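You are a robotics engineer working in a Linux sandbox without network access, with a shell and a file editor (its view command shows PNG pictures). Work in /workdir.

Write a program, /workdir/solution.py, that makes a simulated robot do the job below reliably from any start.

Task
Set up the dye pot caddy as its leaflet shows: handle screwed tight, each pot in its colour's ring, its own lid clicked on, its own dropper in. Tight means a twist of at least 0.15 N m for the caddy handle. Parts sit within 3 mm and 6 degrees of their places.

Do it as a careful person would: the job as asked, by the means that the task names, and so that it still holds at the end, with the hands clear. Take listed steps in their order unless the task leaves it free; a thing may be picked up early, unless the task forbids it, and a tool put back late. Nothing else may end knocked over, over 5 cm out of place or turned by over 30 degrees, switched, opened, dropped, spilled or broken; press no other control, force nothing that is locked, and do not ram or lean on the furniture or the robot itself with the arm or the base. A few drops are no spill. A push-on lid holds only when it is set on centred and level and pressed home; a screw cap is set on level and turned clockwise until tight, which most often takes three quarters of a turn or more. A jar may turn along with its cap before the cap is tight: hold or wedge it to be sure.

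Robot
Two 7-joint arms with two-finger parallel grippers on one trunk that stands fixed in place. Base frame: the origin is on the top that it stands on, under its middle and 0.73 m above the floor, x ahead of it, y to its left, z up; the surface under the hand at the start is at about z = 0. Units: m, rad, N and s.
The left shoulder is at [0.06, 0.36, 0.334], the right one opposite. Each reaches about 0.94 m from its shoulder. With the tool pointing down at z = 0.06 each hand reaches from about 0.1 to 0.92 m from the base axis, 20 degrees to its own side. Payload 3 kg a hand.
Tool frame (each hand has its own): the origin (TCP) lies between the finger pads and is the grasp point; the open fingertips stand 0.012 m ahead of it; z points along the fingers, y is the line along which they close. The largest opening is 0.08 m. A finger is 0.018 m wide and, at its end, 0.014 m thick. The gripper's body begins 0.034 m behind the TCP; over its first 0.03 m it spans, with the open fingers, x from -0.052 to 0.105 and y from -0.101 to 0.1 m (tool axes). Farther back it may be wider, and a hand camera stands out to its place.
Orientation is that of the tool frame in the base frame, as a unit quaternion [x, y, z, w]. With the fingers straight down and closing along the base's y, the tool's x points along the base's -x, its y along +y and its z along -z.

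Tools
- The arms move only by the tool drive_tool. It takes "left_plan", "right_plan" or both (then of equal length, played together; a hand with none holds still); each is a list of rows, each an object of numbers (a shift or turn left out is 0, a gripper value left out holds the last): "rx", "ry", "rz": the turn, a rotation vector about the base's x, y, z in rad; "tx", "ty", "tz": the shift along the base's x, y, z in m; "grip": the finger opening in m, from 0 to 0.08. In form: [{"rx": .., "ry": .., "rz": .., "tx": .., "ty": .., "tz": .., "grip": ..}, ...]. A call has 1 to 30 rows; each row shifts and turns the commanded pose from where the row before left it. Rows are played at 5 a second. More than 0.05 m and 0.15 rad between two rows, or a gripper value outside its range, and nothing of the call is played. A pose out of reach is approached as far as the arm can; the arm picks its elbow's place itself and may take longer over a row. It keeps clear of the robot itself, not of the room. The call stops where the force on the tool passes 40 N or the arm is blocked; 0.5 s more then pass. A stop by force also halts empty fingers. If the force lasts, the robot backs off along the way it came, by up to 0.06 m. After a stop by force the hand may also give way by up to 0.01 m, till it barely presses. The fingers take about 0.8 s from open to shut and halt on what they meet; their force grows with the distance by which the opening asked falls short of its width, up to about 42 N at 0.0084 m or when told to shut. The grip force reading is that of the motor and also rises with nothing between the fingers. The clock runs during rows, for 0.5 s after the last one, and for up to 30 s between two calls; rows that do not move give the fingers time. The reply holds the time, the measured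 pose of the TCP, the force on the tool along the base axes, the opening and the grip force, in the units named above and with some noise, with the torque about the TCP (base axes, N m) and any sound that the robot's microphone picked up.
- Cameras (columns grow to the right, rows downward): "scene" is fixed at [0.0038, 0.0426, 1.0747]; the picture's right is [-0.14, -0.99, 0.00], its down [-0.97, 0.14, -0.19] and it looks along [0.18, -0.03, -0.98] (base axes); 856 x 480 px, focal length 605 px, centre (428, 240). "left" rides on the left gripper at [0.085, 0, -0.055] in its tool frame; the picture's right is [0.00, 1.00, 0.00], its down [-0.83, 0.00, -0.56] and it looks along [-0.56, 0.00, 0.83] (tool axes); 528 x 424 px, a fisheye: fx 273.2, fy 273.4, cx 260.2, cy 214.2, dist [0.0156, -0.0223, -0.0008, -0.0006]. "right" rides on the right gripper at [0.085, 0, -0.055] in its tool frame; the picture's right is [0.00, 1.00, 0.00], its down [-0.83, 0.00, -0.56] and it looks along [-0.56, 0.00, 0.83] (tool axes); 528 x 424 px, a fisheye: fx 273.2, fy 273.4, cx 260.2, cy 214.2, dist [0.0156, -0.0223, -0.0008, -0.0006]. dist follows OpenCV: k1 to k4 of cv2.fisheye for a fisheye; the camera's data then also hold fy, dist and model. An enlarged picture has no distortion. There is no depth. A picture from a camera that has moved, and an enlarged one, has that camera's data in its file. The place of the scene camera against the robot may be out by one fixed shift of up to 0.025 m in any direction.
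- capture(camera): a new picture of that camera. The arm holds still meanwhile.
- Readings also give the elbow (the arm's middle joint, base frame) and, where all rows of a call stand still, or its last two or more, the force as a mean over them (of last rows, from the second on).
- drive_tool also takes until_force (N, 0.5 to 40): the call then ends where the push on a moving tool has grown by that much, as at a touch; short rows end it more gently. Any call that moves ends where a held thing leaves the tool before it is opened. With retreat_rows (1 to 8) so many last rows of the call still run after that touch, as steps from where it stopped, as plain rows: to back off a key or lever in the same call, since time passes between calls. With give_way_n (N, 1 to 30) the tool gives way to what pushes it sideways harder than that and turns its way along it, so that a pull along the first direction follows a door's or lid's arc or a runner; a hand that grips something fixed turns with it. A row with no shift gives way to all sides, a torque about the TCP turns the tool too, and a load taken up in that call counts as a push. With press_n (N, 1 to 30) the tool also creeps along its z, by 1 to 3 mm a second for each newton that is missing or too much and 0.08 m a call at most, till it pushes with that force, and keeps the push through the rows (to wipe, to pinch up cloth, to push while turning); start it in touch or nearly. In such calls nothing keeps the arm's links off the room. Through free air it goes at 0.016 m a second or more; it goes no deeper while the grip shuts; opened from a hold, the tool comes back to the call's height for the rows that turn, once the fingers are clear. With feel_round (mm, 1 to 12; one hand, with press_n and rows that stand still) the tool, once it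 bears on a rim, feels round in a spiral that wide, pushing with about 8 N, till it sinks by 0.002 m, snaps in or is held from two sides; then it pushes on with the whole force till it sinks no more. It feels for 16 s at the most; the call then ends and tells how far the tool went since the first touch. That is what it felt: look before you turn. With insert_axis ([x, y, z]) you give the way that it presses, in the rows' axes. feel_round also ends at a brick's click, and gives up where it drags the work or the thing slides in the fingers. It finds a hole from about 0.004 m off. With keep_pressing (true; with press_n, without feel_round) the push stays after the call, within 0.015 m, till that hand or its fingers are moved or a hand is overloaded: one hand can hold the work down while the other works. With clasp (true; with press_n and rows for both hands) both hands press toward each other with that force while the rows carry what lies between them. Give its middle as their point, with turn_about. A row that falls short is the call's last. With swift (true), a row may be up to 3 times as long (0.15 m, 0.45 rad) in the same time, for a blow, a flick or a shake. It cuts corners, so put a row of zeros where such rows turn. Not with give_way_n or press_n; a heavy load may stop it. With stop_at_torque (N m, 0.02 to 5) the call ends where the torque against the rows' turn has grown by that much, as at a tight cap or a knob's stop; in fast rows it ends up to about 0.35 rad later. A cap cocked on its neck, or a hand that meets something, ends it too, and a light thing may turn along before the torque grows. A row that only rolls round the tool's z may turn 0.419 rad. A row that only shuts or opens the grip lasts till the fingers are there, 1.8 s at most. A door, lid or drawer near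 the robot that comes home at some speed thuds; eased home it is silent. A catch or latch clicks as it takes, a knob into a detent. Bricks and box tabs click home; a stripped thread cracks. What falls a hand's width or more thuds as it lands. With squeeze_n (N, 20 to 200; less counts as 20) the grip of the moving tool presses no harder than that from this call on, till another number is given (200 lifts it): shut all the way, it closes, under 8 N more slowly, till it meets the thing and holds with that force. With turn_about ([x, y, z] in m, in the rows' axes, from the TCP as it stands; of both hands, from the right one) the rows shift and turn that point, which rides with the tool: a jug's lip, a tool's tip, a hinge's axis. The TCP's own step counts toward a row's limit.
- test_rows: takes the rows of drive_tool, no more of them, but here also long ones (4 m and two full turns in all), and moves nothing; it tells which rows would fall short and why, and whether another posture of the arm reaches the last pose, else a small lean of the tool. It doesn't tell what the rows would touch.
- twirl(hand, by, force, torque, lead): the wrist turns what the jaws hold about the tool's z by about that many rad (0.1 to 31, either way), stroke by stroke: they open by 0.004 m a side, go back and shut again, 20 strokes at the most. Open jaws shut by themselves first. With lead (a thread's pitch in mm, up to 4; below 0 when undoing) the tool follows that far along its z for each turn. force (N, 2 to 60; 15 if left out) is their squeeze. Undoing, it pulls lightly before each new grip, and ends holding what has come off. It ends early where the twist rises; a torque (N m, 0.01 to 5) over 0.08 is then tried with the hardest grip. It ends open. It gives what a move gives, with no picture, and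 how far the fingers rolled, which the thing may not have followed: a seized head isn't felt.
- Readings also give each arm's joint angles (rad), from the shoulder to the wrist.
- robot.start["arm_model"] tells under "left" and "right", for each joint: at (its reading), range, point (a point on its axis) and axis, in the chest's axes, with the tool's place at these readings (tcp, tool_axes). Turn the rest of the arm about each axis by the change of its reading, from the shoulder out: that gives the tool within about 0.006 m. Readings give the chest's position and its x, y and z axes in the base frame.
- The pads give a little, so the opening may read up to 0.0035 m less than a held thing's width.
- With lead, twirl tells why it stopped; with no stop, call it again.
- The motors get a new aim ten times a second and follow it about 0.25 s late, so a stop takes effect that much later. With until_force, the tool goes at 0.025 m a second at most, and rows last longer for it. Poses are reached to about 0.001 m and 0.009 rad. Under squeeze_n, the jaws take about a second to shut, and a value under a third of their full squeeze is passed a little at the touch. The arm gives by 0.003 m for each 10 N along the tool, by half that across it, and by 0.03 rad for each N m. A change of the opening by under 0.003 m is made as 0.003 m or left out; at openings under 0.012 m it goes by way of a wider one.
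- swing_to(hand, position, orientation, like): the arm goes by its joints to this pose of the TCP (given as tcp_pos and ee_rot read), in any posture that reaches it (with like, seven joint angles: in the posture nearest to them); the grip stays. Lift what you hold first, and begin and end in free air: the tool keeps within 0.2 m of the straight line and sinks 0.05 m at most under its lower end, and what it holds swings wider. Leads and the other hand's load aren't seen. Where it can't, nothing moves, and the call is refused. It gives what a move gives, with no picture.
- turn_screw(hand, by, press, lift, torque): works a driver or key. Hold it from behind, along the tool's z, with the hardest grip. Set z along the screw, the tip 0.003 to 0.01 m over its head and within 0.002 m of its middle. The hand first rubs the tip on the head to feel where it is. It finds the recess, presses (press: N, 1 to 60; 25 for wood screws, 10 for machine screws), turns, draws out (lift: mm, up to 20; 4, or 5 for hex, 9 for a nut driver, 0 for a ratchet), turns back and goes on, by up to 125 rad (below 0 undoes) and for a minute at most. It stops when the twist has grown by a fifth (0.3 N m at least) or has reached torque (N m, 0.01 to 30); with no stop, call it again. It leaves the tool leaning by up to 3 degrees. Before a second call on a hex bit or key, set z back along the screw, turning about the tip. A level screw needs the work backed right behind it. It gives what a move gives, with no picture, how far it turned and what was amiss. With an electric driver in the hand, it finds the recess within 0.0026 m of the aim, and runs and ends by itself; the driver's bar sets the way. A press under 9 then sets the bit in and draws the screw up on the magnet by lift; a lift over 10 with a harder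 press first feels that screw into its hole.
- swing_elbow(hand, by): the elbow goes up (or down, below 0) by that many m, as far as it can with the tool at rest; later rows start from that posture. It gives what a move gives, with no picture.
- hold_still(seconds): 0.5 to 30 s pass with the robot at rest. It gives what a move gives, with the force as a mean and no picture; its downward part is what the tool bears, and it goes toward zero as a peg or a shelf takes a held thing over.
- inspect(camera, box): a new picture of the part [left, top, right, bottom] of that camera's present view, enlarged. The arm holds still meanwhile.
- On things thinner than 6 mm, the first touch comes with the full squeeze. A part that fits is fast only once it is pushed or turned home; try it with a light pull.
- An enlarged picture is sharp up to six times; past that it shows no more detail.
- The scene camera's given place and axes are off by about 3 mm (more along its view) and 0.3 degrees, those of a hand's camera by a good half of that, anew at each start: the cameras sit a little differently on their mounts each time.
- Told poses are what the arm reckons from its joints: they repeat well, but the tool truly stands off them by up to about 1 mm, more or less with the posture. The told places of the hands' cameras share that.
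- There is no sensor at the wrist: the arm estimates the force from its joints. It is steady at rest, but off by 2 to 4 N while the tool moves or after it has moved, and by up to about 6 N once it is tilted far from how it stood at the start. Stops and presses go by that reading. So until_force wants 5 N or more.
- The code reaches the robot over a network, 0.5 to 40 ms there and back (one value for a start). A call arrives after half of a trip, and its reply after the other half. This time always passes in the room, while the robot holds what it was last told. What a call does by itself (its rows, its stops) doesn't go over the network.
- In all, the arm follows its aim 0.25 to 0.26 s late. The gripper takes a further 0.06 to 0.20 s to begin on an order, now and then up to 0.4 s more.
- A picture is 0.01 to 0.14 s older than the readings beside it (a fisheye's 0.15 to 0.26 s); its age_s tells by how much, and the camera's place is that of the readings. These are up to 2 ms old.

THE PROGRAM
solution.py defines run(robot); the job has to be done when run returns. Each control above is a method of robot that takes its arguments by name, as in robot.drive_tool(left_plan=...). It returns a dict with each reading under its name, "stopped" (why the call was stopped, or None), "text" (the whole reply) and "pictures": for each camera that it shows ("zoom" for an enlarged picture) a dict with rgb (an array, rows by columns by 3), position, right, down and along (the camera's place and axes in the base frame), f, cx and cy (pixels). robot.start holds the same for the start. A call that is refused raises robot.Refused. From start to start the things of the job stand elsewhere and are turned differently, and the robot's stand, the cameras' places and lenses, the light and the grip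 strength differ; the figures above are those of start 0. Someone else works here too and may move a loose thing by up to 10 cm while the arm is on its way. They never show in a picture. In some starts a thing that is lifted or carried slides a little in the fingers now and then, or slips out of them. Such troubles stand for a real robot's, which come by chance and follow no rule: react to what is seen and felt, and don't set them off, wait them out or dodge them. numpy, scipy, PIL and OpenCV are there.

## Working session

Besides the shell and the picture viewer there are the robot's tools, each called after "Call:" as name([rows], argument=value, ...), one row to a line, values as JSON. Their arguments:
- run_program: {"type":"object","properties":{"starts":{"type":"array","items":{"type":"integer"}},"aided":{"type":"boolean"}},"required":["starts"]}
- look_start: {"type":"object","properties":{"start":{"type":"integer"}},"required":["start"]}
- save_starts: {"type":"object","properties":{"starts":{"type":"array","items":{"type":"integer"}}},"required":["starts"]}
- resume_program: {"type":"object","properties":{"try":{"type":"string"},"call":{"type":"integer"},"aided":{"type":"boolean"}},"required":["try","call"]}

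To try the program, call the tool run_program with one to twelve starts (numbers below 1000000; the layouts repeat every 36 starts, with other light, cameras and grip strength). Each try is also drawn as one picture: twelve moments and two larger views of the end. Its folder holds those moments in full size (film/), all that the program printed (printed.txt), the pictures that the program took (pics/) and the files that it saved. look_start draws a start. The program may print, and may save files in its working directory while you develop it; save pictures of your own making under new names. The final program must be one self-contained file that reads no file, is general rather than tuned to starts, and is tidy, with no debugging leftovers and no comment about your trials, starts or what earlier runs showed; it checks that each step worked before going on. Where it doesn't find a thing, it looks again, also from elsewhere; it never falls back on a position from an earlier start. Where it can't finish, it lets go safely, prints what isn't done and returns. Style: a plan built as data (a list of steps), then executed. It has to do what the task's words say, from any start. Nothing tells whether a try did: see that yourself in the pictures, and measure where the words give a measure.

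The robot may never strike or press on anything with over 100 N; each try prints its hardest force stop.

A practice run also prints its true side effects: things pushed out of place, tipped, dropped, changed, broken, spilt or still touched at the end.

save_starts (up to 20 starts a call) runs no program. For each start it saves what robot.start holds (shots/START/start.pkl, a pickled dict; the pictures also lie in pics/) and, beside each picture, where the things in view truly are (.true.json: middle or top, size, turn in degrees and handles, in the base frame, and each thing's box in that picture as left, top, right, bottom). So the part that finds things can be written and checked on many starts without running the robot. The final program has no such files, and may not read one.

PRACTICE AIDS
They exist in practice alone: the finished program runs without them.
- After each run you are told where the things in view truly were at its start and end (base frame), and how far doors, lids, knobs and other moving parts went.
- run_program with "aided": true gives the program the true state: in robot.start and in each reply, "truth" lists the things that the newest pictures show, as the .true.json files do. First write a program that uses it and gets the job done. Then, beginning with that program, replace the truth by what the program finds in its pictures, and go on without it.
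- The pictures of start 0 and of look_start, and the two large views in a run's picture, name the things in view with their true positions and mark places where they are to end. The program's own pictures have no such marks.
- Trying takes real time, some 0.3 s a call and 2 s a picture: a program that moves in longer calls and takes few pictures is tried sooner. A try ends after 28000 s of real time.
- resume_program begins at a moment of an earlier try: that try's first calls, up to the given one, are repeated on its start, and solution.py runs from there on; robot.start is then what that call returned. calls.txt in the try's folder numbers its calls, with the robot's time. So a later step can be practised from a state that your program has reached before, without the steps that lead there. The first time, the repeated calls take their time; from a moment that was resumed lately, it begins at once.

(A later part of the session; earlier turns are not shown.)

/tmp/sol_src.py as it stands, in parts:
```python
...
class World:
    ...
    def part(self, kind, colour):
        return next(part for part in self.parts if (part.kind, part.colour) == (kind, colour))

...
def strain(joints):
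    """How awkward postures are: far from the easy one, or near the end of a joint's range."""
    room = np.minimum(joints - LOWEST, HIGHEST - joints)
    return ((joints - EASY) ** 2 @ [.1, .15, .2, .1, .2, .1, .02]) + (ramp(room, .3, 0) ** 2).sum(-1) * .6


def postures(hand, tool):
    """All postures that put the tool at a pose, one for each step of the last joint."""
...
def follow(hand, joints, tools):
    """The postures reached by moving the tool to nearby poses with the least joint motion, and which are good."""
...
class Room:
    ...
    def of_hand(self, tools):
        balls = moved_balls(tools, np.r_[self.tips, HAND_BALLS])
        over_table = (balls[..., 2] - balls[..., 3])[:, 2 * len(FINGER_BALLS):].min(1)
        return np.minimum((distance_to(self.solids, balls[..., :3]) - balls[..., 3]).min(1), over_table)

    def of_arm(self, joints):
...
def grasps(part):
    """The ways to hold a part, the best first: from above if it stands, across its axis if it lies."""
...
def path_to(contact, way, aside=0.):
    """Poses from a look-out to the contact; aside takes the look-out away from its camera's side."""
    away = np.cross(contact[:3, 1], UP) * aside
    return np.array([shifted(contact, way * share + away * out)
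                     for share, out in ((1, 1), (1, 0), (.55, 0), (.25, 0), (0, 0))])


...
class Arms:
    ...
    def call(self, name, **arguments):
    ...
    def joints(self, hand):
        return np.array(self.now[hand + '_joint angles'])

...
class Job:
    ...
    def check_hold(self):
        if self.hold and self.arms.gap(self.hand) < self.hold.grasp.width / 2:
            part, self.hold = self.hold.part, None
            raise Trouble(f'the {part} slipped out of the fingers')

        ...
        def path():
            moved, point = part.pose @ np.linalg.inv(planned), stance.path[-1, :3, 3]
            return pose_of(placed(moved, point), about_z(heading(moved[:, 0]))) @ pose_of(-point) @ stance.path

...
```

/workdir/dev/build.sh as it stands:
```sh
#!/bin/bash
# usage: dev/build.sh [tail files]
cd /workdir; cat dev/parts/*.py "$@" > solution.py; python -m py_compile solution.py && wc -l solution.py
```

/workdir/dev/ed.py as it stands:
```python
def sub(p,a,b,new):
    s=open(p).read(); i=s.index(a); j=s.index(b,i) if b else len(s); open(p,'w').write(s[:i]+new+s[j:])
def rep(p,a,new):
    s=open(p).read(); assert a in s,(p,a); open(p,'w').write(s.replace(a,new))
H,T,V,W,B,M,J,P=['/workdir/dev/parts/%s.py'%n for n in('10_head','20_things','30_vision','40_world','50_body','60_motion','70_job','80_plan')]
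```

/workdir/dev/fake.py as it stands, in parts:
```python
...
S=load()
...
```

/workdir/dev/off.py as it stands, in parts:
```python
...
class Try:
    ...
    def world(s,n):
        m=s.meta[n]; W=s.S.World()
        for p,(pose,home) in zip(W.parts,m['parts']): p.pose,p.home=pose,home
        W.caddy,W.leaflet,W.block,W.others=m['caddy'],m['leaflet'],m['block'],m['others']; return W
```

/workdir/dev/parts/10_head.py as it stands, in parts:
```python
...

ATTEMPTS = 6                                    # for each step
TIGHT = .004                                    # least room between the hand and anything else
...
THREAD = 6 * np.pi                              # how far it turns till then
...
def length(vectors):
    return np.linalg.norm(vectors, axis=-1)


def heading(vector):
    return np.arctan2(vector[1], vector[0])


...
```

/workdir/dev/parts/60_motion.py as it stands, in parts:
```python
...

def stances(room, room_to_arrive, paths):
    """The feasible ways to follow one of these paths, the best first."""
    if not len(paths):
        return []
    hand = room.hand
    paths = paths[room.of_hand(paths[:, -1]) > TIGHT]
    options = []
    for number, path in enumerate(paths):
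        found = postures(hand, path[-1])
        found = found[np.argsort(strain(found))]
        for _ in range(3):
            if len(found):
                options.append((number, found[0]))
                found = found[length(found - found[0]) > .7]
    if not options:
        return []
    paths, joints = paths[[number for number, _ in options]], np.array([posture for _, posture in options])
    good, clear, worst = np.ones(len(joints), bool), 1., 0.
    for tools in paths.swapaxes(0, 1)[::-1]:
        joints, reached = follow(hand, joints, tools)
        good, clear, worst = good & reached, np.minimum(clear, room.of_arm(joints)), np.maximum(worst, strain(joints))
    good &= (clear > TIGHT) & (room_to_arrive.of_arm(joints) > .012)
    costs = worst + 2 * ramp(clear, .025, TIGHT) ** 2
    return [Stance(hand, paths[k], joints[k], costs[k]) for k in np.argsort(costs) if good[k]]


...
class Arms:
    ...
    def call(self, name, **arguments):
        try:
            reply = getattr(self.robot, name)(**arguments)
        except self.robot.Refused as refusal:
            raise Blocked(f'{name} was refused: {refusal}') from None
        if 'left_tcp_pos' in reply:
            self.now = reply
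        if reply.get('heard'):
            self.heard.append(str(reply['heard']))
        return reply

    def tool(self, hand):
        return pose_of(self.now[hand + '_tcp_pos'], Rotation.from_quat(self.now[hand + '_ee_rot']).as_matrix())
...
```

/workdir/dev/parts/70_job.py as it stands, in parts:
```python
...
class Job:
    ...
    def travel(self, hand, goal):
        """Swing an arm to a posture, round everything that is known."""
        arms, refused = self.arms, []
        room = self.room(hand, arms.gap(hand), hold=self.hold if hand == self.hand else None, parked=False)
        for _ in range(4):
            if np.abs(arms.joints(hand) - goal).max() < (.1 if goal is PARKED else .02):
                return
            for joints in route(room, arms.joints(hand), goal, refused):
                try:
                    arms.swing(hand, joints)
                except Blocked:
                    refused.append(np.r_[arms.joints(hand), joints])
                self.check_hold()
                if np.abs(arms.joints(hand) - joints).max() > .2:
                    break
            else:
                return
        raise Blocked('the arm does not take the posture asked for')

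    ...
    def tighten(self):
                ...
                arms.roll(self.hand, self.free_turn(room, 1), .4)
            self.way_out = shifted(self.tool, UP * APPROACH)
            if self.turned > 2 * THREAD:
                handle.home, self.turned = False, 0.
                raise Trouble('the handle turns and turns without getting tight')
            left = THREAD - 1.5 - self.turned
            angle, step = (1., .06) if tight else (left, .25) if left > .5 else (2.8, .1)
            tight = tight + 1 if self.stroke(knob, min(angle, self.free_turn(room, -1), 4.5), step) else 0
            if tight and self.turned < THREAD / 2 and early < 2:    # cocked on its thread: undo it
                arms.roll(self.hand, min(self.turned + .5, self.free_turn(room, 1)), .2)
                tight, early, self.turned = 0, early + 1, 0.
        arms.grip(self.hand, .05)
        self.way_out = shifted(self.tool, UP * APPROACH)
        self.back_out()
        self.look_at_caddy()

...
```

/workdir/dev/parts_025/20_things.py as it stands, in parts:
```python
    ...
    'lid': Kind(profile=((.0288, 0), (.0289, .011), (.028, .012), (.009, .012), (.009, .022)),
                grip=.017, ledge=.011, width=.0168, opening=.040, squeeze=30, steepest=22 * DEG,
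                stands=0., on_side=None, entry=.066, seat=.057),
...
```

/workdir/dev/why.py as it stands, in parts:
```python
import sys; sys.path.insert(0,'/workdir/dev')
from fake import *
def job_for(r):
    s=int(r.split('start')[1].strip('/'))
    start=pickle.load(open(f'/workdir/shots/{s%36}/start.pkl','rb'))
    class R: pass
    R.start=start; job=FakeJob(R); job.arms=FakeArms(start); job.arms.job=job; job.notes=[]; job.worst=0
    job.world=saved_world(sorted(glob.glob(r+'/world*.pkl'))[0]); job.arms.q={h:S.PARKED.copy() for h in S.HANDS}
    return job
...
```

```bash
cd /workdir; cat > /tmp/e.py <<'E'
import sys; sys.path.insert(0,'/workdir/dev')
from ed import *
rep(M,'''        if reply.get('heard'):
            self.heard.append(str(reply['heard']))
''','''        if reply.get('heard'):
            self.heard.append(str(reply['heard']))
        if 'left the tool' in (reply.get('stopped') or ''):     # the fingers take a while to show it
            self.call('hold_still', seconds=1.)
''')
rep(J,'''                    refused.append(np.r_[arms.joints(hand), joints])
                self.check_hold()
''','''                    refused.append(np.r_[arms.joints(hand), joints])
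                finally:
                    self.check_hold()
''')
rep(H,'ATTEMPTS = 6 ','ATTEMPTS = 9 ')
rep(T,'ledge=.011','ledge=.012')
rep(J,'''            if tight and self.turned < THREAD / 2 and early < 2:    # cocked on its thread: undo it
''','''            if tight == 2 and self.turned < THREAD / 2 and early < 2:       # cocked on its thread: undo it
''')
E
python /tmp/e.py; cat dev/why.py; grep -n "TROUBLE\|SHORT\|NONE\|take " runs/025_start154/log.txt | tail -32 | cut -c1-250; tail -3 runs/025_start154/log.txt | cut -c1-200; grep "survey" runs/025_start154/log.txt | tail -1
```

```text
import sys; sys.path.insert(0,'/workdir/dev')
from fake import *
def job_for(r):
    s=int(r.split('start')[1].strip('/'))
    start=pickle.load(open(f'/workdir/shots/{s%36}/start.pkl','rb'))
    class R: pass
    R.start=start; job=FakeJob(R); job.arms=FakeArms(start); job.arms.job=job; job.notes=[]; job.worst=0
    job.world=saved_world(sorted(glob.glob(r+'/world*.pkl'))[0]); job.arms.q={h:S.PARKED.copy() for h in S.HANDS}
    return job
def best(job,part,hand,tools,opening):
    room=job.room(hand,opening,[part]); out=[]
    hc=room.of_hand(tools)
    for T,c in zip(tools,hc):
        if c<-.03: continue
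        q=S.postures(hand,T)
        if len(q):
            q=q[::3]; a=room.of_arm(q); k=np.argmax(a); out.append((a[k],c,np.degrees(S.heading(T[:,1]))-90,q[k]))
    return hc.max(),sorted(out,key=lambda o:-o[0])
if __name__=='__main__':
    np.set_printoptions(precision=2,suppress=True)
    job=job_for(sys.argv[1]); part=job.world.part(sys.argv[2],sys.argv[3])
    for p in job.world.parts:
        if p is part or p.kind==part.kind: break
        p.home=True
    for g in S.grasps(part):
        for hand in S.HANDS:
            hc,o=best(job,part,hand,g.tools,g.opening); T=g.tools[0]
            if o: print(hand[0],'tilt %.0f pen %.1f h %.3f'%(np.degrees(np.arctan2(T[2,0],-T[2,2])),g.penalty,(np.linalg.inv(part.pose)@T)[2,3]),'handmax %.3f'%hc,'n ik',len(o),'best arm %.3f hand %.3f yaw %.0f'%o[0][:3],o[0][3],'stances',len(job.picking(part,hand,g)))
494: 424  658.7 take red lid 69 options
511: 437  677.6 take True 
531: 450  690.5 take yellow lid 1200 options
547: 462  706.5 take True 
568: 476  722.6 take green lid 1 options
571: 479  730.6     test_rows l  SHORT row 5 (row 5: the arm would meet the robot's body; short by 0.019 m and 0.0 rad; no clear posture reaches the last pose from here; it does with the tool turned by [0.175, 0.14, 0.14] rad about the base axes)
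572: 479  730.6 take_stance NONE of 1 
573: 479  730.6 take False 
574: 479  730.6 fit_part TROUBLE the green lid cannot be taken so that it fits its place
599: 508  764.0 take blue lid 936 options
614: 518  789.0 take True 
633: 530  801.9 fit_part TROUBLE the green lid cannot be taken so that it fits its place
674: 583  868.7 take green lid 1 options
679: 588  896.5     test_rows l  SHORT row 5 (row 5: the arm would meet the robot's body; short by 0.02 m and 0.0 rad; no clear posture reaches the last pose from here; it does with the tool turned by [0.175, 0.14, 0.14] rad about the base axes)
680: 588  896.5 take_stance NONE of 1 
681: 588  896.5 take False 
682: 588  896.5 fit_part TROUBLE the green lid cannot be taken so that it fits its place
724: 642  963.0 take green lid 1 options
728: 646  985.0     test_rows l  SHORT row 5 (row 5: the arm would meet the robot's body; short by 0.02 m and 0.0 rad; no clear posture reaches the last pose from here; it does with the tool turned by [0.175, 0.14, 0.14] rad about the base axes)
729: 646  985.0 take_stance NONE of 1 
730: 646  985.0 take False 
731: 646  985.0 fit_part TROUBLE the green lid cannot be taken so that it fits its place
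773: 700 1051.8 take green lid 1 options
777: 704 1074.2     test_rows l  SHORT row 5 (row 5: the arm would meet the robot's body; short by 0.02 m and 0.0 rad; no clear posture reaches the last pose from here; it does with the tool turned by [0.175, 0.14, 0.14] rad about the base axes)
778: 704 1074.2 take_stance NONE of 1 
779: 704 1074.2 take False 
780: 704 1074.2 fit_part TROUBLE the green lid cannot be taken so that it fits its place
822: 758 1142.2 take green lid 1 options
826: 762 1164.4     test_rows l  SHORT row 5 (row 5: the arm would meet the robot's body; short by 0.02 m and 0.0 rad; no clear posture reaches the last pose from here; it does with the tool turned by [0.175, 0.14, 0.14] rad about the base axes)
827: 762 1164.4 take_stance NONE of 1 
828: 762 1164.4 take False 
829: 762 1164.4 fit_part TROUBLE the green lid cannot be taken so that it fits its place
 763 1170.1     swing l dq 0.01  -> p [0.3082 0.325  0.2873] F [-1. -0. -0.] gap 0.04   
 764 1172.3     swing l dq 0.04  -> p [0.2069 0.87   0.4973] F [-0. -1. -1.] gap 0.04   
 764 1172.3 END cpu 218
 758 1142.2 survey wH:H rP:H yP:H gP:H bP:H rL:H yL:H gL:[0.059 0.237] bL:H rD:[0.421 0.361] yD:[0.413 0.454] gD:[0.424 0.312] bD:[0.417 0.411] caddy [0.2666 0.1531] -75.6 cpu 14.7
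```

```bash
cd /workdir; export OMP_NUM_THREADS=1; sed -i 's/for p in job.world.parts:\n        if p is part/&/' dev/why.py; python dev/why.py runs/025_start154 lid green 2>&1 | cut -c1-200; ls shots/10/pics shots/10; python dev/plotw.py runs/025_start154
```

```text
r tilt 0 pen 0.0 h 0.026 handmax -0.021 n ik 8 best arm -0.037 hand -0.028 yaw 68 [ 1.92  0.7  -0.33  1.99  0.43  0.52  0.11] stances 0
r tilt -10 pen 0.4 h 0.027 handmax -0.008 n ik 11 best arm -0.008 hand -0.008 yaw -240 [ 1.74  0.65 -0.13  2.08  0.55  0.3  -0.97] stances 0
l tilt -20 pen 0.9 h 0.028 handmax 0.003 n ik 11 best arm 0.003 hand 0.003 yaw -240 [ 1.81  0.51 -0.7   2.91 -2.07 -0.4  -1.03] stances 0
r tilt -20 pen 0.9 h 0.028 handmax 0.003 n ik 12 best arm 0.003 hand 0.003 yaw -240 [ 1.47  0.64  0.16  2.13  0.77  0.1  -1.27] stances 0
l tilt 20 pen 0.9 h 0.028 handmax -0.028 n ik 1 best arm -0.028 hand -0.028 yaw -38 [ 0.47  0.56  0.98  2.92  2.18 -0.26 -1.39] stances 0
r tilt 20 pen 0.9 h 0.028 handmax -0.028 n ik 1 best arm -0.028 hand -0.028 yaw -38 [ 0.56  1.03  0.88  2.04 -1.07  0.43 -3.52] stances 0
r tilt -30 pen 1.3 h 0.028 handmax 0.014 n ik 13 best arm 0.014 hand 0.014 yaw 82 [ 0.63  0.96  0.86  2.07 -2.03  0.52  1.55] stances 0
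r tilt 30 pen 1.3 h 0.028 handmax -0.019 n ik 8 best arm -0.019 hand -0.019 yaw -38 [ 1.6   0.64 -0.04  2.04  1.32  0.45  1.01] stances 0
l tilt -40 pen 1.7 h 0.028 handmax 0.002 n ik 12 best arm 0.002 hand 0.002 yaw 82 [-0.37  1.49  1.12  2.91 -1.46  1.85 -2.26] stances 0
r tilt -40 pen 1.7 h 0.028 handmax 0.002 n ik 7 best arm 0.002 hand 0.002 yaw -232 [ 0.73  1.03  0.93  1.82  2.18 -0.19 -3.28] stances 0
l tilt 40 pen 1.7 h 0.028 handmax -0.007 n ik 13 best arm -0.007 hand -0.007 yaw -45 [ 0.14 -1.57  2.02  2.97  1.66  2.1  -0.58] stances 0
r tilt 40 pen 1.7 h 0.028 handmax -0.007 n ik 7 best arm -0.007 hand -0.007 yaw -45 [ 0.63  1.23  1.08  1.72  2.19 -0.39 -0.43] stances 0
l tilt 50 pen 2.2 h 0.028 handmax 0.007 n ik 15 best arm 0.005 hand 0.005 yaw -83 [ 2.3   0.36 -0.61  2.91  0.45  0.88 -0.28] stances 1
r tilt 50 pen 2.2 h 0.028 handmax 0.007 n ik 6 best arm 0.001 hand 0.001 yaw -53 [ 0.6   1.09  0.98  1.9   2.18 -0.03 -0.25] stances 0
shots/10:
pics
start.pkl

shots/10/pics:
000_left.json
000_left.png
000_left.true.json
000_right.json
000_right.png
000_right.true.json
000_scene.json
000_scene.png
000_scene.true.json
```

View /workdir/view/w.png

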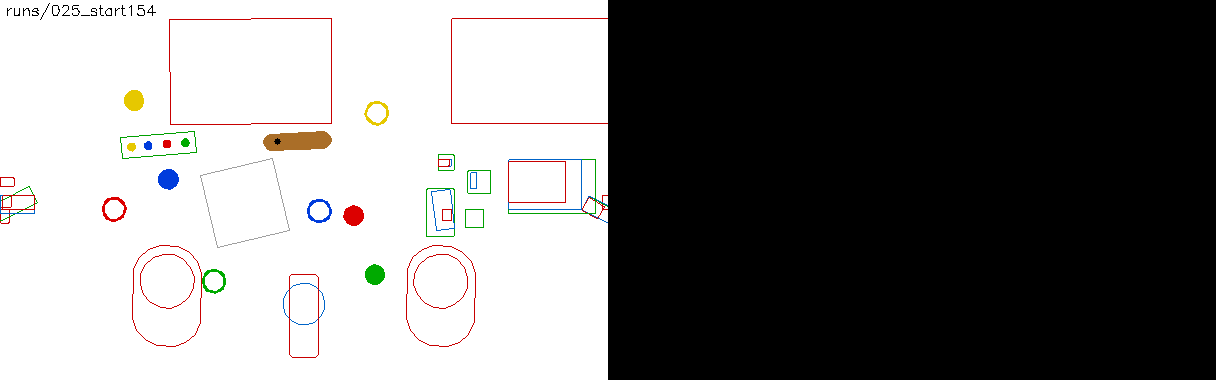

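```bash
cd /workdir; export OMP_NUM_THREADS=1; cat > /tmp/a.py <<'E'
import sys; sys.path.insert(0,'/workdir/dev')
from why import *
np.set_printoptions(precision=3,suppress=True,linewidth=200)
job=job_for('runs/025_start154'); part=job.world.part('lid','green')
for p in job.world.parts:
    if p.kind=='lid': break
    p.home=True
for g in S.grasps(part):
    T=g.tools[0]; tilt=np.degrees(np.arctan2(T[2,0],-T[2,2]))
    if round(tilt) not in(-20,-30,-40): continue
    room=job.room('right',g.opening,[part]); arr=job.room('right',g.opening)
    for T in g.tools:
        hc=room.of_hand(T[None])[0]
        if hc<0.0: continue
        q=S.postures('right',T)
        if not len(q): print('%.0f'%tilt,'yaw %.0f'%(np.degrees(S.heading(T[:,1]))-90),'hand',hc.round(3),'no ik'); continue
        a=room.of_arm(q); ok=a>.004
        print('%.0f'%tilt,'yaw %.0f'%(np.degrees(S.heading(T[:,1]))-90),'hand',hc.round(3),'n',len(q),'clear',ok.sum(),end=' ')
        for way in (S.UP*.08,-.08*T[:3,2]):
            if not ok.any(): continue
            j=q[ok]; good=np.ones(len(j),bool); cl=1
            for tool in S.path_to(T,way)[::-1]:
                j,r=S.follow('right',j,np.tile(tool,(len(j),1,1))); good&=r; cl=np.minimum(cl,room.of_arm(j))
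            ar=arr.of_arm(j)
            print('| reach',good.sum(),'clear',(good&(cl>.004)).sum(),'arrive',(good&(cl>.004)&(ar>.012)).sum(),'max',cl.max().round(3),ar.max().round(3),end=' ')
        print()
E
python /tmp/a.py
```

```text
-20 yaw 75 hand 0.001 n 99 clear 0 
-20 yaw 82 hand 0.001 n 96 clear 0 
-20 yaw 90 hand 0.001 n 98 clear 0 
-20 yaw -262 hand 0.001 n 96 clear 0 
-20 yaw -255 hand 0.001 n 94 clear 0 
-20 yaw -248 hand 0.002 n 102 clear 0 
-20 yaw -240 hand 0.003 n 115 clear 0 
-30 yaw 75 hand 0.01 n 207 clear 27 | reach 27 clear 22 arrive 0 max 0.01 0.011 | reach 25 clear 24 arrive 0 max 0.01 0.01 
-30 yaw 82 hand 0.014 n 182 clear 34 | reach 33 clear 31 arrive 31 max 0.014 0.017 | reach 31 clear 30 arrive 30 max 0.014 0.021 
-30 yaw 90 hand 0.011 n 178 clear 43 | reach 37 clear 35 arrive 35 max 0.011 0.02 | reach 37 clear 36 arrive 36 max 0.011 0.02 
-30 yaw -262 hand 0.012 n 189 clear 48 | reach 40 clear 36 arrive 36 max 0.012 0.018 | reach 41 clear 40 arrive 40 max 0.01 0.022 
-30 yaw -255 hand 0.014 n 222 clear 41 | reach 35 clear 28 arrive 28 max 0.014 0.014 | reach 36 clear 36 arrive 36 max 0.013 0.033 
-30 yaw -248 hand 0.011 n 280 clear 0 
-30 yaw -240 hand 0.008 n 245 clear 0 
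-30 yaw -232 hand 0.005 n 173 clear 26 | reach 26 clear 26 arrive 0 max 0.005 0.005 | reach 26 clear 26 arrive 22 max 0.005 0.029 
-40 yaw 68 hand 0.002 no ik
-40 yaw 75 hand 0.002 no ik
-40 yaw 82 hand 0.002 no ik
-40 yaw 90 hand 0.002 no ik
-40 yaw -262 hand 0.002 no ik
-40 yaw -255 hand 0.002 no ik
-40 yaw -248 hand 0.002 no ik
-40 yaw -240 hand 0.002 n 189 clear 0 
-40 yaw -232 hand 0.002 n 332 clear 0 
```

```bash
cd /workdir; export OMP_NUM_THREADS=1; cat > /tmp/e.py <<'E'
import sys; sys.path.insert(0,'/workdir/dev')
from ed import *
sub(M,'def stances(room','    good, clear, worst =','''def easy_postures(room, tool):
    """A few clear postures for a pose of the tool, unlike each other and as easy as can be."""
    found, unlike = postures(room.hand, tool), []
    found = found[np.argsort(strain(found))]
    while len(found):
        unlike.append(found[0])
        found = found[length(found - found[0]) > .6]
    for start in range(0, len(unlike), 4):
        batch = np.array(unlike[start:start + 4])
        batch = batch[room.of_arm(batch) > TIGHT]
        if len(batch):
            return batch[:3]
    return []


def stances(room, room_to_arrive, paths):
    """The feasible ways to follow one of these paths, the best first."""
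    hand = room.hand
    paths = paths[room.of_hand(paths[:, -1]) > TIGHT] if len(paths) else []
    options = [(path, posture) for path in paths for posture in easy_postures(room, path[-1])]
    if not options:
        return []
    paths, joints = map(np.array, zip(*options))
''')
E
python /tmp/e.py;  python dev/why.py runs/025_start154 lid green 2>&1 | cut -c1-200 | grep -v "stances 0"; sed -n 1,200p dev/fake.py
```

```text
r tilt -30 pen 1.3 h 0.028 handmax 0.014 n ik 13 best arm 0.014 hand 0.014 yaw 82 [ 0.63  0.96  0.86  2.07 -2.03  0.52  1.55] stances 16
l tilt 50 pen 2.2 h 0.028 handmax 0.007 n ik 15 best arm 0.005 hand 0.005 yaw -83 [ 2.3   0.36 -0.61  2.91  0.45  0.88 -0.28] stances 1
# kinematic dry run of the planner on true layouts
import sys,time,pickle; sys.path.insert(0,'/workdir/dev')
from off import *
from scipy.spatial.transform import Rotation
S=load()
EXTRA={3:[('lid',.185,-.352)],9:[('lid',.078,-.195)],11:[('lid',.208,-.444)],15:[('pot',.08,.099),('lid',.151,-.082)],19:[('pot',.072,.132)]}
OTHERS=pickle.load(open('/workdir/dev/others.pkl','rb'))
def true_world(s,W):
    T=things(s); rng=np.random.default_rng(s)
    g=lambda n:[t for t in T if t['name']==n]
    c=g('pot caddy')[0]; W.caddy=S.pose_of([*c['centre'][:2],0],S.about_z(np.radians(c['yaw'])))
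    l=g('dye pot caddy leaflet')[0]; W.leaflet=S.pose_of([l['centre'][0]-.0965,l['centre'][1],0])
    h=g('caddy handle')[0]; a=np.radians(h['yaw'])
    W.handle.pose=S.pose_of([*(np.array(h['centre'][:2])-.067*np.array([np.cos(a),np.sin(a)])),0],S.about_z(a))@list(W.handle.rests())[1][0]
    for kind,n in (('pot','dye pot'),('lid','pot lid'),('dropper','dropper')):
        pts=[t['centre'][:2] for t in g(n)]+[e[1:] for e in EXTRA.get(s,[]) if e[0]==kind]
        for col,p in zip(rng.permutation(S.COLOURS),pts):
            part=W.part(kind,str(col)); part.pose=S.pose_of([*p,part.spec.stands])
    b=g('dropper block')[0]; W.block=S.solid(b['centre'],.04,np.array(b['size'][:2])/2,yaw=np.radians(b['yaw']))
    W.others=OTHERS.get(s) or [S.tent(S.pose_of(W.leaflet[:3,3]+[0,sd*.95,0]),.4) for sd in (1,-1)]
class FakeArms(S.Arms):
    def __init__(s,start):
        s.q={h:np.array(start[h+'_joint angles']) for h in S.HANDS}; s.g={h:.08 for h in S.HANDS}; s.heard=[]; s.log=[]; s.way=0; s.job=None
    def tool(s,h): return S.link_poses(h,s.q[h])[6,0]
    def joints(s,h): return s.q[h]
    def gap(s,h): return s.g[h]
    def push(s,h): return 0
    def call(s,n,**k): return {'stopped':None}
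    def drive(s,h,rows,**o):
        T=s.tool(h)
        for r in rows:
            T=S.pose_of(T[:3,3]+[r.get(k,0) for k in('tx','ty','tz')],S.turn_by([r.get(k,0) for k in('rx','ry','rz')])@T[:3,:3])
            q,ok=S.follow(h,s.q[h][None],T[None]); s.q[h]=q[0]
            if not ok[0]: s.log.append('short')
            if 'grip' in r: s.g[h]=r['grip'] or s.job.last.width
        if 'stop_at_torque' in o: return 'torque'
    def swing(s,h,q): s.way+=np.abs(q-s.q[h]).max(); s.q[h]=q; s.log.append('s')
    def picture(s,h,of=None): return None
class FakeJob(S.Job):
    def survey(s): s.look_round(S.VIEWS); s.fresh=True
    def check_surroundings(s): pass
    def look_at(s,p): return 0
    def look_in_hand(s): pass
    def look_at_caddy(s,*a): pass
    def check_home(s,p): return True
    def look_at_place(s,p): return s.world.place_of(p)
    def seat(s,p,place,feel_round): s.lower(place,p.spec.entry-p.spec.seat); return True
    def height_over(s,place):
        h=super().height_over(place); return h
    def take_stance(s,o):
        r=super().take_stance(o)
        if r: s.last=r.grasp or s.last; s.worst=max(s.worst,r.cost)
        else: s.notes.append('NONE')
        return r
    def take(s,part,o):
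        super().take(part,o); T=s.tool; s.notes.append(('' if part is s.cur else part.kind+':')+'%s%+.0f'%(s.hand[0],np.degrees(np.arctan2(T[2,0],-T[2,2])))+('R%.0f'%np.degrees(np.arcsin(T[2,1])) if abs(T[2,1])>.05 else ''))
def saved_world(f):
    d=pickle.load(open(f,'rb')); W=S.World()
    for p,(pose,home) in zip(W.parts,d['parts']): p.pose,p.home=pose,home
    W.caddy,W.leaflet,W.block,W.others=d['caddy'],d['leaflet'],d['block'],d['others']; return W
def dry(s,W=None):
    start=pickle.load(open(f'/workdir/shots/{s%36}/start.pkl','rb'))
    class R: pass
    R.start=start; job=FakeJob(R); job.arms=FakeArms(start); job.arms.job=job; job.notes=[]; job.worst=0
    t0=time.time(); out=[]
    job.start()
    if W is None: true_world(s,job.world)
    else: job.world=W
    for part in job.world.parts:
        job.cur=part; job.notes=[]
        if part.pose is None: out.append('?'); part.home=True; continue
        p0=part.pose[:2,3].round(2)
        try: job.fit_part(part); out.append(','.join(job.notes))
        except S.Trouble as e:
            out.append(f'[{part} {p0}: {job.notes} {e}]'); part.home=True; job.hold=None; job.way_out=None
            job.arms.q={h:S.PARKED.copy() for h in S.HANDS}
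    job.finish()
    print(s,*out,'| swings',job.arms.log.count('s'),'short',job.arms.log.count('short'),'way %.0f'%job.arms.way,'worst %.1f'%job.worst,'t %.0f'%(time.time()-t0),flush=True)
if __name__=='__main__':
    for s in sys.argv[1:]:
        if s.isdigit(): dry(int(s))
        else: dry(int(s.split('start')[1].strip('/')),saved_world(sorted(glob.glob(s+'/world*.pkl'))[0]))
```

```bash
cd /workdir; export OMP_NUM_THREADS=1; python dev/fake.py runs/025_start154 ; cat > /tmp/e.py <<'E'
import sys; sys.path.insert(0,'/workdir/dev')
from ed import *
sub(M,'    for start in range(0, len(unlike), 4):','def stances','''    return np.array(unlike)[room.of_arm(np.array(unlike)) > TIGHT][:3] if unlike else []


''')
E
python /tmp/e.py;  python dev/fake.py runs/025_start154; dev/build.sh dev/tail.py
```

```text
154 l-0R30,NONE,r+35R15,r+0 r+10 l+10 r+40 r-10 l+20 l-10 r-30,r+0 r-10 r-10 l+10 r+0 l+20 | swings 94 short 0 way 82 worst 5.8 t 62
154 l-0R30,NONE,r+35R15,r+0 r+10 l+10 r+40 r-10 l+20 l-10 r-30,r+0 r-10 r-10 l+10 r+0 l+20 | swings 94 short 0 way 82 worst 5.8 t 86
1796 solution.py
```

Call:
run_program(starts=[190,180,182,183,184,186,189,194], aided=true)

```text
start 190: the program ran to its end; ended at 1603 s after 962 calls; force stops 0; side effects: none; picture: runs/026_start190/film.png
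truly, at the start (base frame, m): pot caddy middle [0.266, 0.155, 0.019], turned -77.0 degrees; dye pot middle [0.231, -0.131, 0.029], turned -76.0 degrees; dropper middle [0.421, 0.36, 0.058], turned -87.0 degrees; dye pot middle [0.534, 0.446, 0.029], turned 34.0 degrees; dropper middle [0.413, 0.455, 0.058], turned -87.0 degrees; dye pot middle [0.078, -0.185, 0.029], turned -98.0 degrees; dropper middle [0.423, 0.312, 0.058], turned -87.0 degrees; dye pot middle [0.328, 0.355, 0.029], turned -44.0 degrees; dropper middle [0.417, 0.41, 0.058], turned -87.0 degrees; caddy handle middle [0.428, 0.017, 0.02], turned 92.0 degrees; pot lid middle [0.249, 0.498, 0.011], turned -169.0 degrees; pot lid middle [0.501, -0.192, 0.011], turned -17.0 degrees; pot lid middle [0.06, 0.235, 0.011], turned 104.0 degrees; pot lid middle [0.244, -0.041, 0.011], turned -104.0 degrees; dye pot caddy leaflet middle [0.574, 0.14, 0.133], turned -90.0 degrees; dropper block middle [0.418, 0.384, 0.02], turned -87.0 degrees
truly, at the end (base frame, m): pot caddy middle [0.265, 0.154, 0.019], turned -74.0 degrees; dye pot middle [0.304, 0.222, 0.037], turned -98.0 degrees; dropper middle [0.421, 0.36, 0.058], turned -87.0 degrees; dye pot middle [0.334, 0.115, 0.037], turned 13.0 degrees; dropper middle [0.413, 0.455, 0.058], turned -87.0 degrees; dye pot middle [0.198, 0.192, 0.037], turned 52.0 degrees; dropper middle [0.423, 0.312, 0.058], turned -87.0 degrees; dye pot middle [0.228, 0.085, 0.037], turned 20.0 degrees; dropper middle [0.417, 0.41, 0.058], turned -87.0 degrees; caddy handle middle [0.265, 0.154, 0.091], turned 99.0 degrees; pot lid middle [0.304, 0.222, 0.068], turned 162.0 degrees; pot lid middle [0.334, 0.115, 0.068], turned -121.0 degrees; pot lid middle [0.06, 0.235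, 0.011], turned 104.0 degrees; pot lid middle [0.228, 0.085, 0.068], turned -127.0 degrees
stand the handle on its stud: something has been moved
click the green lid on: the green lid cannot be taken so that it fits its place
click the green lid on: the green lid cannot be taken so that it fits its place
click the green lid on: the green lid cannot be taken so that it fits its place
click the green lid on: the green lid cannot be taken so that it fits its place
click the green lid on: the green lid cannot be taken so that it fits its place
click the green lid on: the green lid cannot be taken so that it fits its place
click the green lid on: the green lid cannot be taken so that it fits its place
click the green lid on: the green lid cannot be taken so that it fits its place
click the green lid on: the fingers met something on the way to the green lid
NOT DONE: click the green lid on
NOT DONE: put the red dropper in
NOT DONE: put the yellow dropper in
NOT DONE: put the green dropper in
NOT DONE: put the blue dropper in

start 180: the program ran to its end; ended at 923 s after 645 calls; force stops 0; side effects: none; picture: runs/026_start180/film.png
truly, at the start (base frame, m): pot caddy middle [0.341, -0.158, 0.019], turned 172.0 degrees; dye pot middle [0.242, -0.342, 0.029], turned 66.0 degrees; dropper middle [0.354, 0.223, 0.058], turned -108.0 degrees; dye pot middle [0.174, 0.129, 0.029], turned -117.0 degrees; dropper middle [0.382, 0.314, 0.058], turned -108.0 degrees; dye pot middle [0.158, -0.164, 0.029], turned 115.0 degrees; dropper middle [0.339, 0.177, 0.058], turned -108.0 degrees; dye pot middle [0.328, 0.07, 0.029], turned -75.0 degrees; dropper middle [0.368, 0.271, 0.058], turned -108.0 degrees; caddy handle middle [0.387, -0.393, 0.02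], turned 63.0 degrees; pot lid middle [0.133, 0.24, 0.011], turned -135.0 degrees; pot lid middle [0.204, 0.041, 0.011], turned -83.0 degrees; pot lid middle [0.236, 0.373, 0.011], turned -150.0 degrees; pot lid middle [0.111, 0.024, 0.011], turned 32.0 degrees; dye pot caddy leaflet middle [0.576, -0.102, 0.133], turned -90.0 degrees; dropper block middle [0.36, 0.247, 0.02], turned -108.0 degrees
truly, at the end (base frame, m): pot caddy middle [0.339, -0.158, 0.019], turned 173.0 degrees; dye pot middle [0.387, -0.218, 0.037], turned -8.0 degrees; dropper middle [0.387, -0.218, 0.072], turned -101.0 degrees; dye pot middle [0.278, -0.206, 0.037], turned -139.0 degrees; dropper middle [0.278, -0.207, 0.072], turned 4.0 degrees; dye pot middle [0.401, -0.111, 0.037], turned 145.0 degrees; dropper middle [0.401, -0.111, 0.072], turned 12.0 degrees; dye pot middle [0.292, -0.096, 0.037], turned 53.0 degrees; dropper middle [0.292, -0.097, 0.072], turned 4.0 degrees; caddy handle middle [0.339, -0.158, 0.091], turned 11.0 degrees; pot lid middle [0.387, -0.218, 0.068], turned -135.0 degrees; pot lid middle [0.278, -0.206, 0.068], turned -121.0 degrees; pot lid middle [0.401, -0.111, 0.068], turned -135.0 degrees; pot lid middle [0.292, -0.096, 0.068], turned 63.0 degrees
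set the red pot in its ring: something has been moved
click the red lid on: something has been moved
click the red lid on: something has been moved
The caddy is set up.

start 182: the program ran to its end; ended at 847 s after 596 calls; force stops 0; side effects: none; picture: runs/026_start182/film.png
truly, at the start (base frame, m): pot caddy middle [0.365, -0.023, 0.019], turned -84.0 degrees; dye pot middle [0.393, -0.31, 0.029], turned 156.0 degrees; dropper middle [0.397, 0.214, 0.058], turned -81.0 degrees; dye pot middle [0.56, 0.288, 0.029], turned -118.0 degrees; dropper middle [0.381, 0.307, 0.058], turned -81.0 degrees; dye pot middle [0.381, -0.184, 0.029], turned -146.0 degrees; dropper middle [0.405, 0.167, 0.058], turned -81.0 degrees; dye pot middle [0.276, 0.16, 0.029], turned 24.0 degrees; dropper middle [0.389, 0.263, 0.058], turned -81.0 degrees; caddy handle middle [0.447, -0.393, 0.02], turned 0.0 degrees; pot lid middle [0.163, 0.147, 0.011], turned -163.0 degrees; pot lid middle [0.19, -0.079, 0.011], turned -132.0 degrees; pot lid middle [0.189, 0.268, 0.011], turned 79.0 degrees; pot lid middle [0.238, -0.32, 0.011], turned 60.0 degrees; dye pot caddy leaflet middle [0.612, -0.074, 0.133], turned -92.0 degrees; dropper block middle [0.392, 0.238, 0.02], turned -81.0 degrees
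truly, at the end (base frame, m): pot caddy middle [0.364, -0.023, 0.019], turned -84.0 degrees; dye pot middle [0.414, 0.038, 0.037], turned -166.0 degrees; dropper middle [0.414, 0.038, 0.072], turned -8.0 degrees; dye pot middle [0.425, -0.072, 0.037], turned -162.0 degrees; dropper middle [0.425, -0.072, 0.072], turned -97.0 degrees; dye pot middle [0.304, 0.025, 0.037], turned -65.0 degrees; dropper middle [0.305, 0.025, 0.072], turned -7.0 degrees; dye pot middle [0.316, -0.083, 0.037], turned -113.0 degrees; dropper middle [0.316, -0.084, 0.072], turned -98.0 degrees; caddy handle middle [0.364, -0.023, 0.091], turned -14.0 degrees; pot lid middle [0.414, 0.038, 0.068], turned -124.0 degrees; pot lid middle [0.425, -0.072, 0.068], turned -159.0 degrees; pot lid middle [0.304, 0.025, 0.068], turned -36.0 degrees; pot lid middle [0.316, -0.083, 0.068], turned -162.0 degrees
stand the handle on its stud: stopped in row 4 (right hand): the arm was blocked; the commanded pose is now the measured one
stand the handle on its stud: stopped in row 4 (right hand): the arm was blocked (hand on something outside); the commanded pose is now the measured one
put the blue dropper in: the arm cannot bring the blue dropper to its place
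The caddy is set up.

start 183: the program ran to its end; ended at 1252 s after 866 calls; force stops 0; side effects: none; picture: runs/026_start183/film.png
truly, at the start (base frame, m): pot caddy middle [0.193, -0.091, 0.019], turned -17.0 degrees; dye pot middle [0.151, -0.265, 0.029], turned -163.0 degrees; dropper middle [0.412, 0.088, 0.058], turned -73.0 degrees; dye pot middle [0.284, 0.13, 0.029], turned 52.0 degrees; dropper middle [0.382, 0.178, 0.058], turned -73.0 degrees; dye pot middle [0.465, -0.368, 0.029], turned 96.0 degrees; dropper middle [0.426, 0.042, 0.058], turned -73.0 degrees; dye pot middle [0.104, 0.139, 0.029], turned 34.0 degrees; dropper middle [0.396, 0.135, 0.058], turned -73.0 degrees; caddy handle middle [0.348, -0.43, 0.02], turned 3.0 degrees; pot lid middle [0.421, -0.143, 0.011], turned -10.0 degrees; pot lid middle [0.185, -0.352, 0.011], turned -176.0 degrees; pot lid middle [0.387, 0.291, 0.011], turned 120.0 degrees; pot lid middle [0.273, -0.267, 0.011], turned -20.0 degrees; dropper block middle [0.403, 0.111, 0.02], turned -73.0 degrees; dye pot caddy leaflet middle [0.599, -0.071, 0.133], turned -94.0 degrees
truly, at the end (base frame, m): pot caddy middle [0.192, -0.09, 0.019], turned -16.0 degrees; dropper middle [0.412, 0.088, 0.058], turned -73.0 degrees; dye pot middle [0.26, -0.052, 0.037], turned 51.0 degrees; dropper middle [0.382, 0.178, 0.058], turned -73.0 degrees; dye pot middle [0.124, -0.129, 0.037], turned 81.0 degrees; dropper middle [0.426, 0.042, 0.058], turned -73.0 degrees; dye pot middle [0.231, -0.158, 0.037], turned 18.0 degrees; dropper middle [0.396, 0.135, 0.058], turned -73.0 degrees; caddy handle middle [0.192, -0.09, 0.091], turned -53.0 degrees; pot lid middle [0.154, -0.021,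 0.068], turned 124.0 degrees; pot lid middle [0.266, -0.066, 0.072], turned 171.0 degrees; pot lid middle [0.124, -0.129, 0.068], turned 90.0 degrees; pot lid middle [0.231, -0.158, 0.068], turned -107.0 degrees
set the red pot in its ring: something has been moved
click the yellow lid on: the yellow lid slipped out of the fingers
click the yellow lid on: the yellow lid is not in sight
click the yellow lid on: the yellow lid is not in sight
click the yellow lid on: the yellow lid is not in sight
click the yellow lid on: the yellow lid is not in sight
click the yellow lid on: the yellow lid is not in sight
click the yellow lid on: the yellow lid is not in sight
click the yellow lid on: the yellow lid is not in sight
click the yellow lid on: the yellow lid is not in sight
NOT DONE: click the yellow lid on
NOT DONE: put the red dropper in
NOT DONE: put the yellow dropper in
NOT DONE: put the green dropper in
NOT DONE: put the blue dropper in

start 184: the program ran to its end; ended at 732 s after 495 calls; force stops 0; side effects: none; picture: runs/026_start184/film.png
truly, at the start (base frame, m): pot caddy middle [0.204, -0.062, 0.019], turned 102.0 degrees; dye pot middle [0.403, -0.151, 0.029], turned 174.0 degrees; dropper middle [0.426, 0.099, 0.058], turned -94.0 degrees; dye pot middle [0.323, 0.295, 0.029], turned 143.0 degrees; dropper middle [0.431, 0.194, 0.058], turned -94.0 degrees; dye pot middle [0.458, -0.447, 0.029], turned -124.0 degrees; dropper middle [0.422, 0.051, 0.058], turned -94.0 degrees; dye pot middle [0.556, 0.178, 0.029], turned -83.0 degrees; dropper middle [0.428, 0.149, 0.058], turned -94.0 degrees; caddy handle middle [0.325, -0.345, 0.02], turned 77.0 degrees; pot lid middle [0.41, -0.071, 0.011], turned -93.0 degrees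; pot lid middle [0.433, -0.295, 0.011], turned 156.0 degrees; pot lid middle [0.216, 0.185, 0.011], turned -54.0 degrees; pot lid middle [0.35, -0.518, 0.011], turned 145.0 degrees; dye pot caddy leaflet middle [0.617, -0.13, 0.133], turned -88.0 degrees; dropper block middle [0.426, 0.123, 0.02], turned -94.0 degrees
truly, at the end (base frame, m): pot caddy middle [0.204, -0.063, 0.019], turned 104.0 degrees; dye pot middle [0.165, -0.13, 0.037], turned 6.0 degrees; dropper middle [0.165, -0.131, 0.072], turned -103.0 degrees; dye pot middle [0.138, -0.024, 0.037], turned -143.0 degrees; dropper middle [0.139, -0.025, 0.072], turned -80.0 degrees; dye pot middle [0.27, -0.104, 0.037], turned -118.0 degrees; dropper middle [0.27, -0.105, 0.072], turned 160.0 degrees; dye pot middle [0.244, 0.003, 0.037], turned -129.0 degrees; dropper middle [0.245, 0.003, 0.072], turned -80.0 degrees; caddy handle middle [0.204, -0.063, 0.091], turned 14.0 degrees; pot lid middle [0.165, -0.13, 0.068], turned 131.0 degrees; pot lid middle [0.138, -0.024, 0.068], turned 133.0 degrees; pot lid middle [0.27, -0.104, 0.068], turned -10.0 degrees; pot lid middle [0.244, 0.003, 0.068], turned 99.0 degrees
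set the yellow pot in its ring: the arm cannot bring the yellow pot to its place
The caddy is set up.

start 186: the program ran to its end; ended at 623 s after 455 calls; force stops 0; side effects: none; picture: runs/026_start186/film.png
truly, at the start (base frame, m): pot caddy middle [0.396, -0.119, 0.019], turned 171.0 degrees; dye pot middle [0.227, -0.359, 0.029], turned 58.0 degrees; dropper middle [0.472, 0.092, 0.058], turned -81.0 degrees; dye pot middle [0.326, 0.356, 0.029], turned 175.0 degrees; dropper middle [0.456, 0.185, 0.058], turned -81.0 degrees; dye pot middle [0.193, -0.216, 0.029], turned 36.0 degrees; dropper middle [0.48, 0.044, 0.058], turned -81.0 degrees; dye pot middle [0.236, 0.296, 0.029], turned -19.0 degrees; dropper middle [0.464, 0.141, 0.058], turned -81.0 degrees; caddy handle middle [0.44, -0.325, 0.02], turned 79.0 degrees; pot lid middle [0.288, 0.089, 0.011], turned 4.0 degrees; pot lid middle [0.393, -0.497, 0.011], turned 3.0 degrees; pot lid middle [0.1, 0.102, 0.011], turned -54.0 degrees; pot lid middle [0.226, -0.01, 0.011], turned 77.0 degrees; dye pot caddy leaflet middle [0.624, -0.11, 0.133], turned -90.0 degrees; dropper block middle [0.467, 0.116, 0.02], turned -81.0 degrees
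truly, at the end (base frame, m): pot caddy middle [0.396, -0.118, 0.019], turned 172.0 degrees; dye pot middle [0.443, -0.181, 0.037], turned 5.0 degrees; dropper middle [0.444, -0.181, 0.072], turned 143.0 degrees; dye pot middle [0.335, -0.165, 0.037], turned -19.0 degrees; dropper middle [0.335, -0.165, 0.072], turned -13.0 degrees; dye pot middle [0.459, -0.071, 0.037], turned 44.0 degrees; dropper middle [0.459, -0.071, 0.072], turned -156.0 degrees; dye pot middle [0.35, -0.056, 0.037], turned -162.0 degrees; dropper middle [0.35, -0.056, 0.072], turned -20.0 degrees; caddy handle middle [0.396, -0.118, 0.091], turned 7.0 degrees; pot lid middle [0.443, -0.181, 0.068], turned 79.0 degrees; pot lid middle [0.335, -0.165, 0.068], turned 160.0 degrees; pot lid middle [0.459, -0.071, 0.068], turned 20.0 degrees; pot lid middle [0.35, -0.056, 0.068], turned 61.0 degrees
The caddy is set up.

start 189: the program ran to its end; ended at 594 s after 440 calls; force stops 0; side effects: none; picture: runs/026_start189/film.png
truly, at the start (base frame, m): pot caddy middle [0.385, 0.132, 0.019], turned -178.0 degrees; dye pot middle [0.305, -0.049, 0.029], turned -14.0 degrees; dropper middle [0.468, 0.33, 0.058], turned -96.0 degrees; dye pot middle [0.146, 0.157, 0.029], turned -177.0 degrees; dropper middle [0.476, 0.424, 0.058], turned -96.0 degrees; dye pot middle [0.358, -0.198, 0.029], turned -180.0 degrees; dropper middle [0.464, 0.282, 0.058], turned -96.0 degrees; dye pot middle [0.219, 0.265, 0.029], turned -61.0 degrees; dropper middle [0.472, 0.379, 0.058], turned -96.0 degrees; caddy handle middle [0.44, -0.057, 0.02], turned 100.0 degrees; pot lid middle [0.137, 0.057, 0.011], turned 105.0 degrees; pot lid middle [0.355, 0.465, 0.011], turned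 -112.0 degrees; pot lid middle [0.143, -0.085, 0.011], turned -78.0 degrees; dye pot caddy leaflet middle [0.625, 0.171, 0.133], turned -90.0 degrees; dropper block middle [0.469, 0.354, 0.02], turned -96.0 degrees; white two-by-three brick middle [0.353, 0.751, 0.012], turned 88.0 degrees
truly, at the end (base frame, m): pot caddy middle [0.385, 0.133, 0.019], turned -177.0 degrees; dye pot middle [0.444, 0.081, 0.037], turned -90.0 degrees; dropper middle [0.445, 0.081, 0.072], turned -55.0 degrees; dye pot middle [0.334, 0.075, 0.037], turned 105.0 degrees; dropper middle [0.334, 0.076, 0.072], turned -2.0 degrees; dye pot middle [0.438, 0.191, 0.037], turned -125.0 degrees; dropper middle [0.438, 0.19, 0.072], turned -153.0 degrees; dye pot middle [0.329, 0.185, 0.037], turned 176.0 degrees; dropper middle [0.329, 0.184, 0.072], turned -107.0 degrees; caddy handle middle [0.385, 0.133, 0.091], turned -60.0 degrees; pot lid middle [0.444, 0.081, 0.068], turned 20.0 degrees; pot lid middle [0.334, 0.075, 0.068], turned -147.0 degrees; pot lid middle [0.438, 0.191, 0.068], turned -125.0 degrees; pot lid middle [0.329, 0.185, 0.068], turned 32.0 degrees
The caddy is set up.

start 194: the program ran to its end; ended at 663 s after 463 calls; force stops 0; side effects: none; picture: runs/026_start194/film.png
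truly, at the start (base frame, m): pot caddy middle [0.331, -0.034, 0.019], turned -100.0 degrees; dye pot middle [0.465, -0.213, 0.029], turned -44.0 degrees; dropper middle [0.417, 0.212, 0.058], turned -123.0 degrees; dye pot middle [0.343, 0.427, 0.029], turned -6.0 degrees; dropper middle [0.467, 0.292, 0.058], turned -123.0 degrees; dye pot middle [0.164, 0.017, 0.029], turned -92.0 degrees; dropper middle [0.39, 0.171, 0.058], turned -123.0 degrees; dye pot middle [0.22, 0.139, 0.029], turned -157.0 degrees; dropper middle [0.443, 0.254, 0.058], turned -123.0 degrees; caddy handle middle [0.34, -0.186, 0.02], turned 0.0 degrees; pot lid middle [0.091, 0.152, 0.011], turned 19.0 degrees; pot lid middle [0.112, -0.171, 0.011], turned 96.0 degrees; pot lid middle [0.229, 0.348, 0.011], turned 38.0 degrees; pot lid middle [0.227, -0.207, 0.011], turned -94.0 degrees; dye pot caddy leaflet middle [0.626, 0.001, 0.133], turned -90.0 degrees; dropper block middle [0.429, 0.233, 0.02], turned -123.0 degrees
truly, at the end (base frame, m): pot caddy middle [0.33, -0.034, 0.019], turned -99.0 degrees; dye pot middle [0.394, 0.012, 0.037], turned -89.0 degrees; dropper middle [0.393, 0.012, 0.072], turned -162.0 degrees; dye pot middle [0.376, -0.097, 0.037], turned -37.0 degrees; dropper middle [0.376, -0.097, 0.072], turned 100.0 degrees; dye pot middle [0.286, 0.029, 0.037], turned 35.0 degrees; dropper middle [0.286, 0.029, 0.072], turned -64.0 degrees; dye pot middle [0.268, -0.079, 0.037], turned 164.0 degrees; dropper middle [0.268, -0.079, 0.072], turned -95.0 degrees; caddy handle middle [0.33, -0.034, 0.091], turned -23.0 degrees; pot lid middle [0.394, 0.012, 0.068], turned 86.0 degrees; pot lid middle [0.376, -0.097, 0.068], turned 57.0 degrees; pot lid middle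 [0.286, 0.029, 0.068], turned -121.0 degrees; pot lid middle [0.268, -0.079, 0.068], turned 48.0 degrees
The caddy is set up.
```

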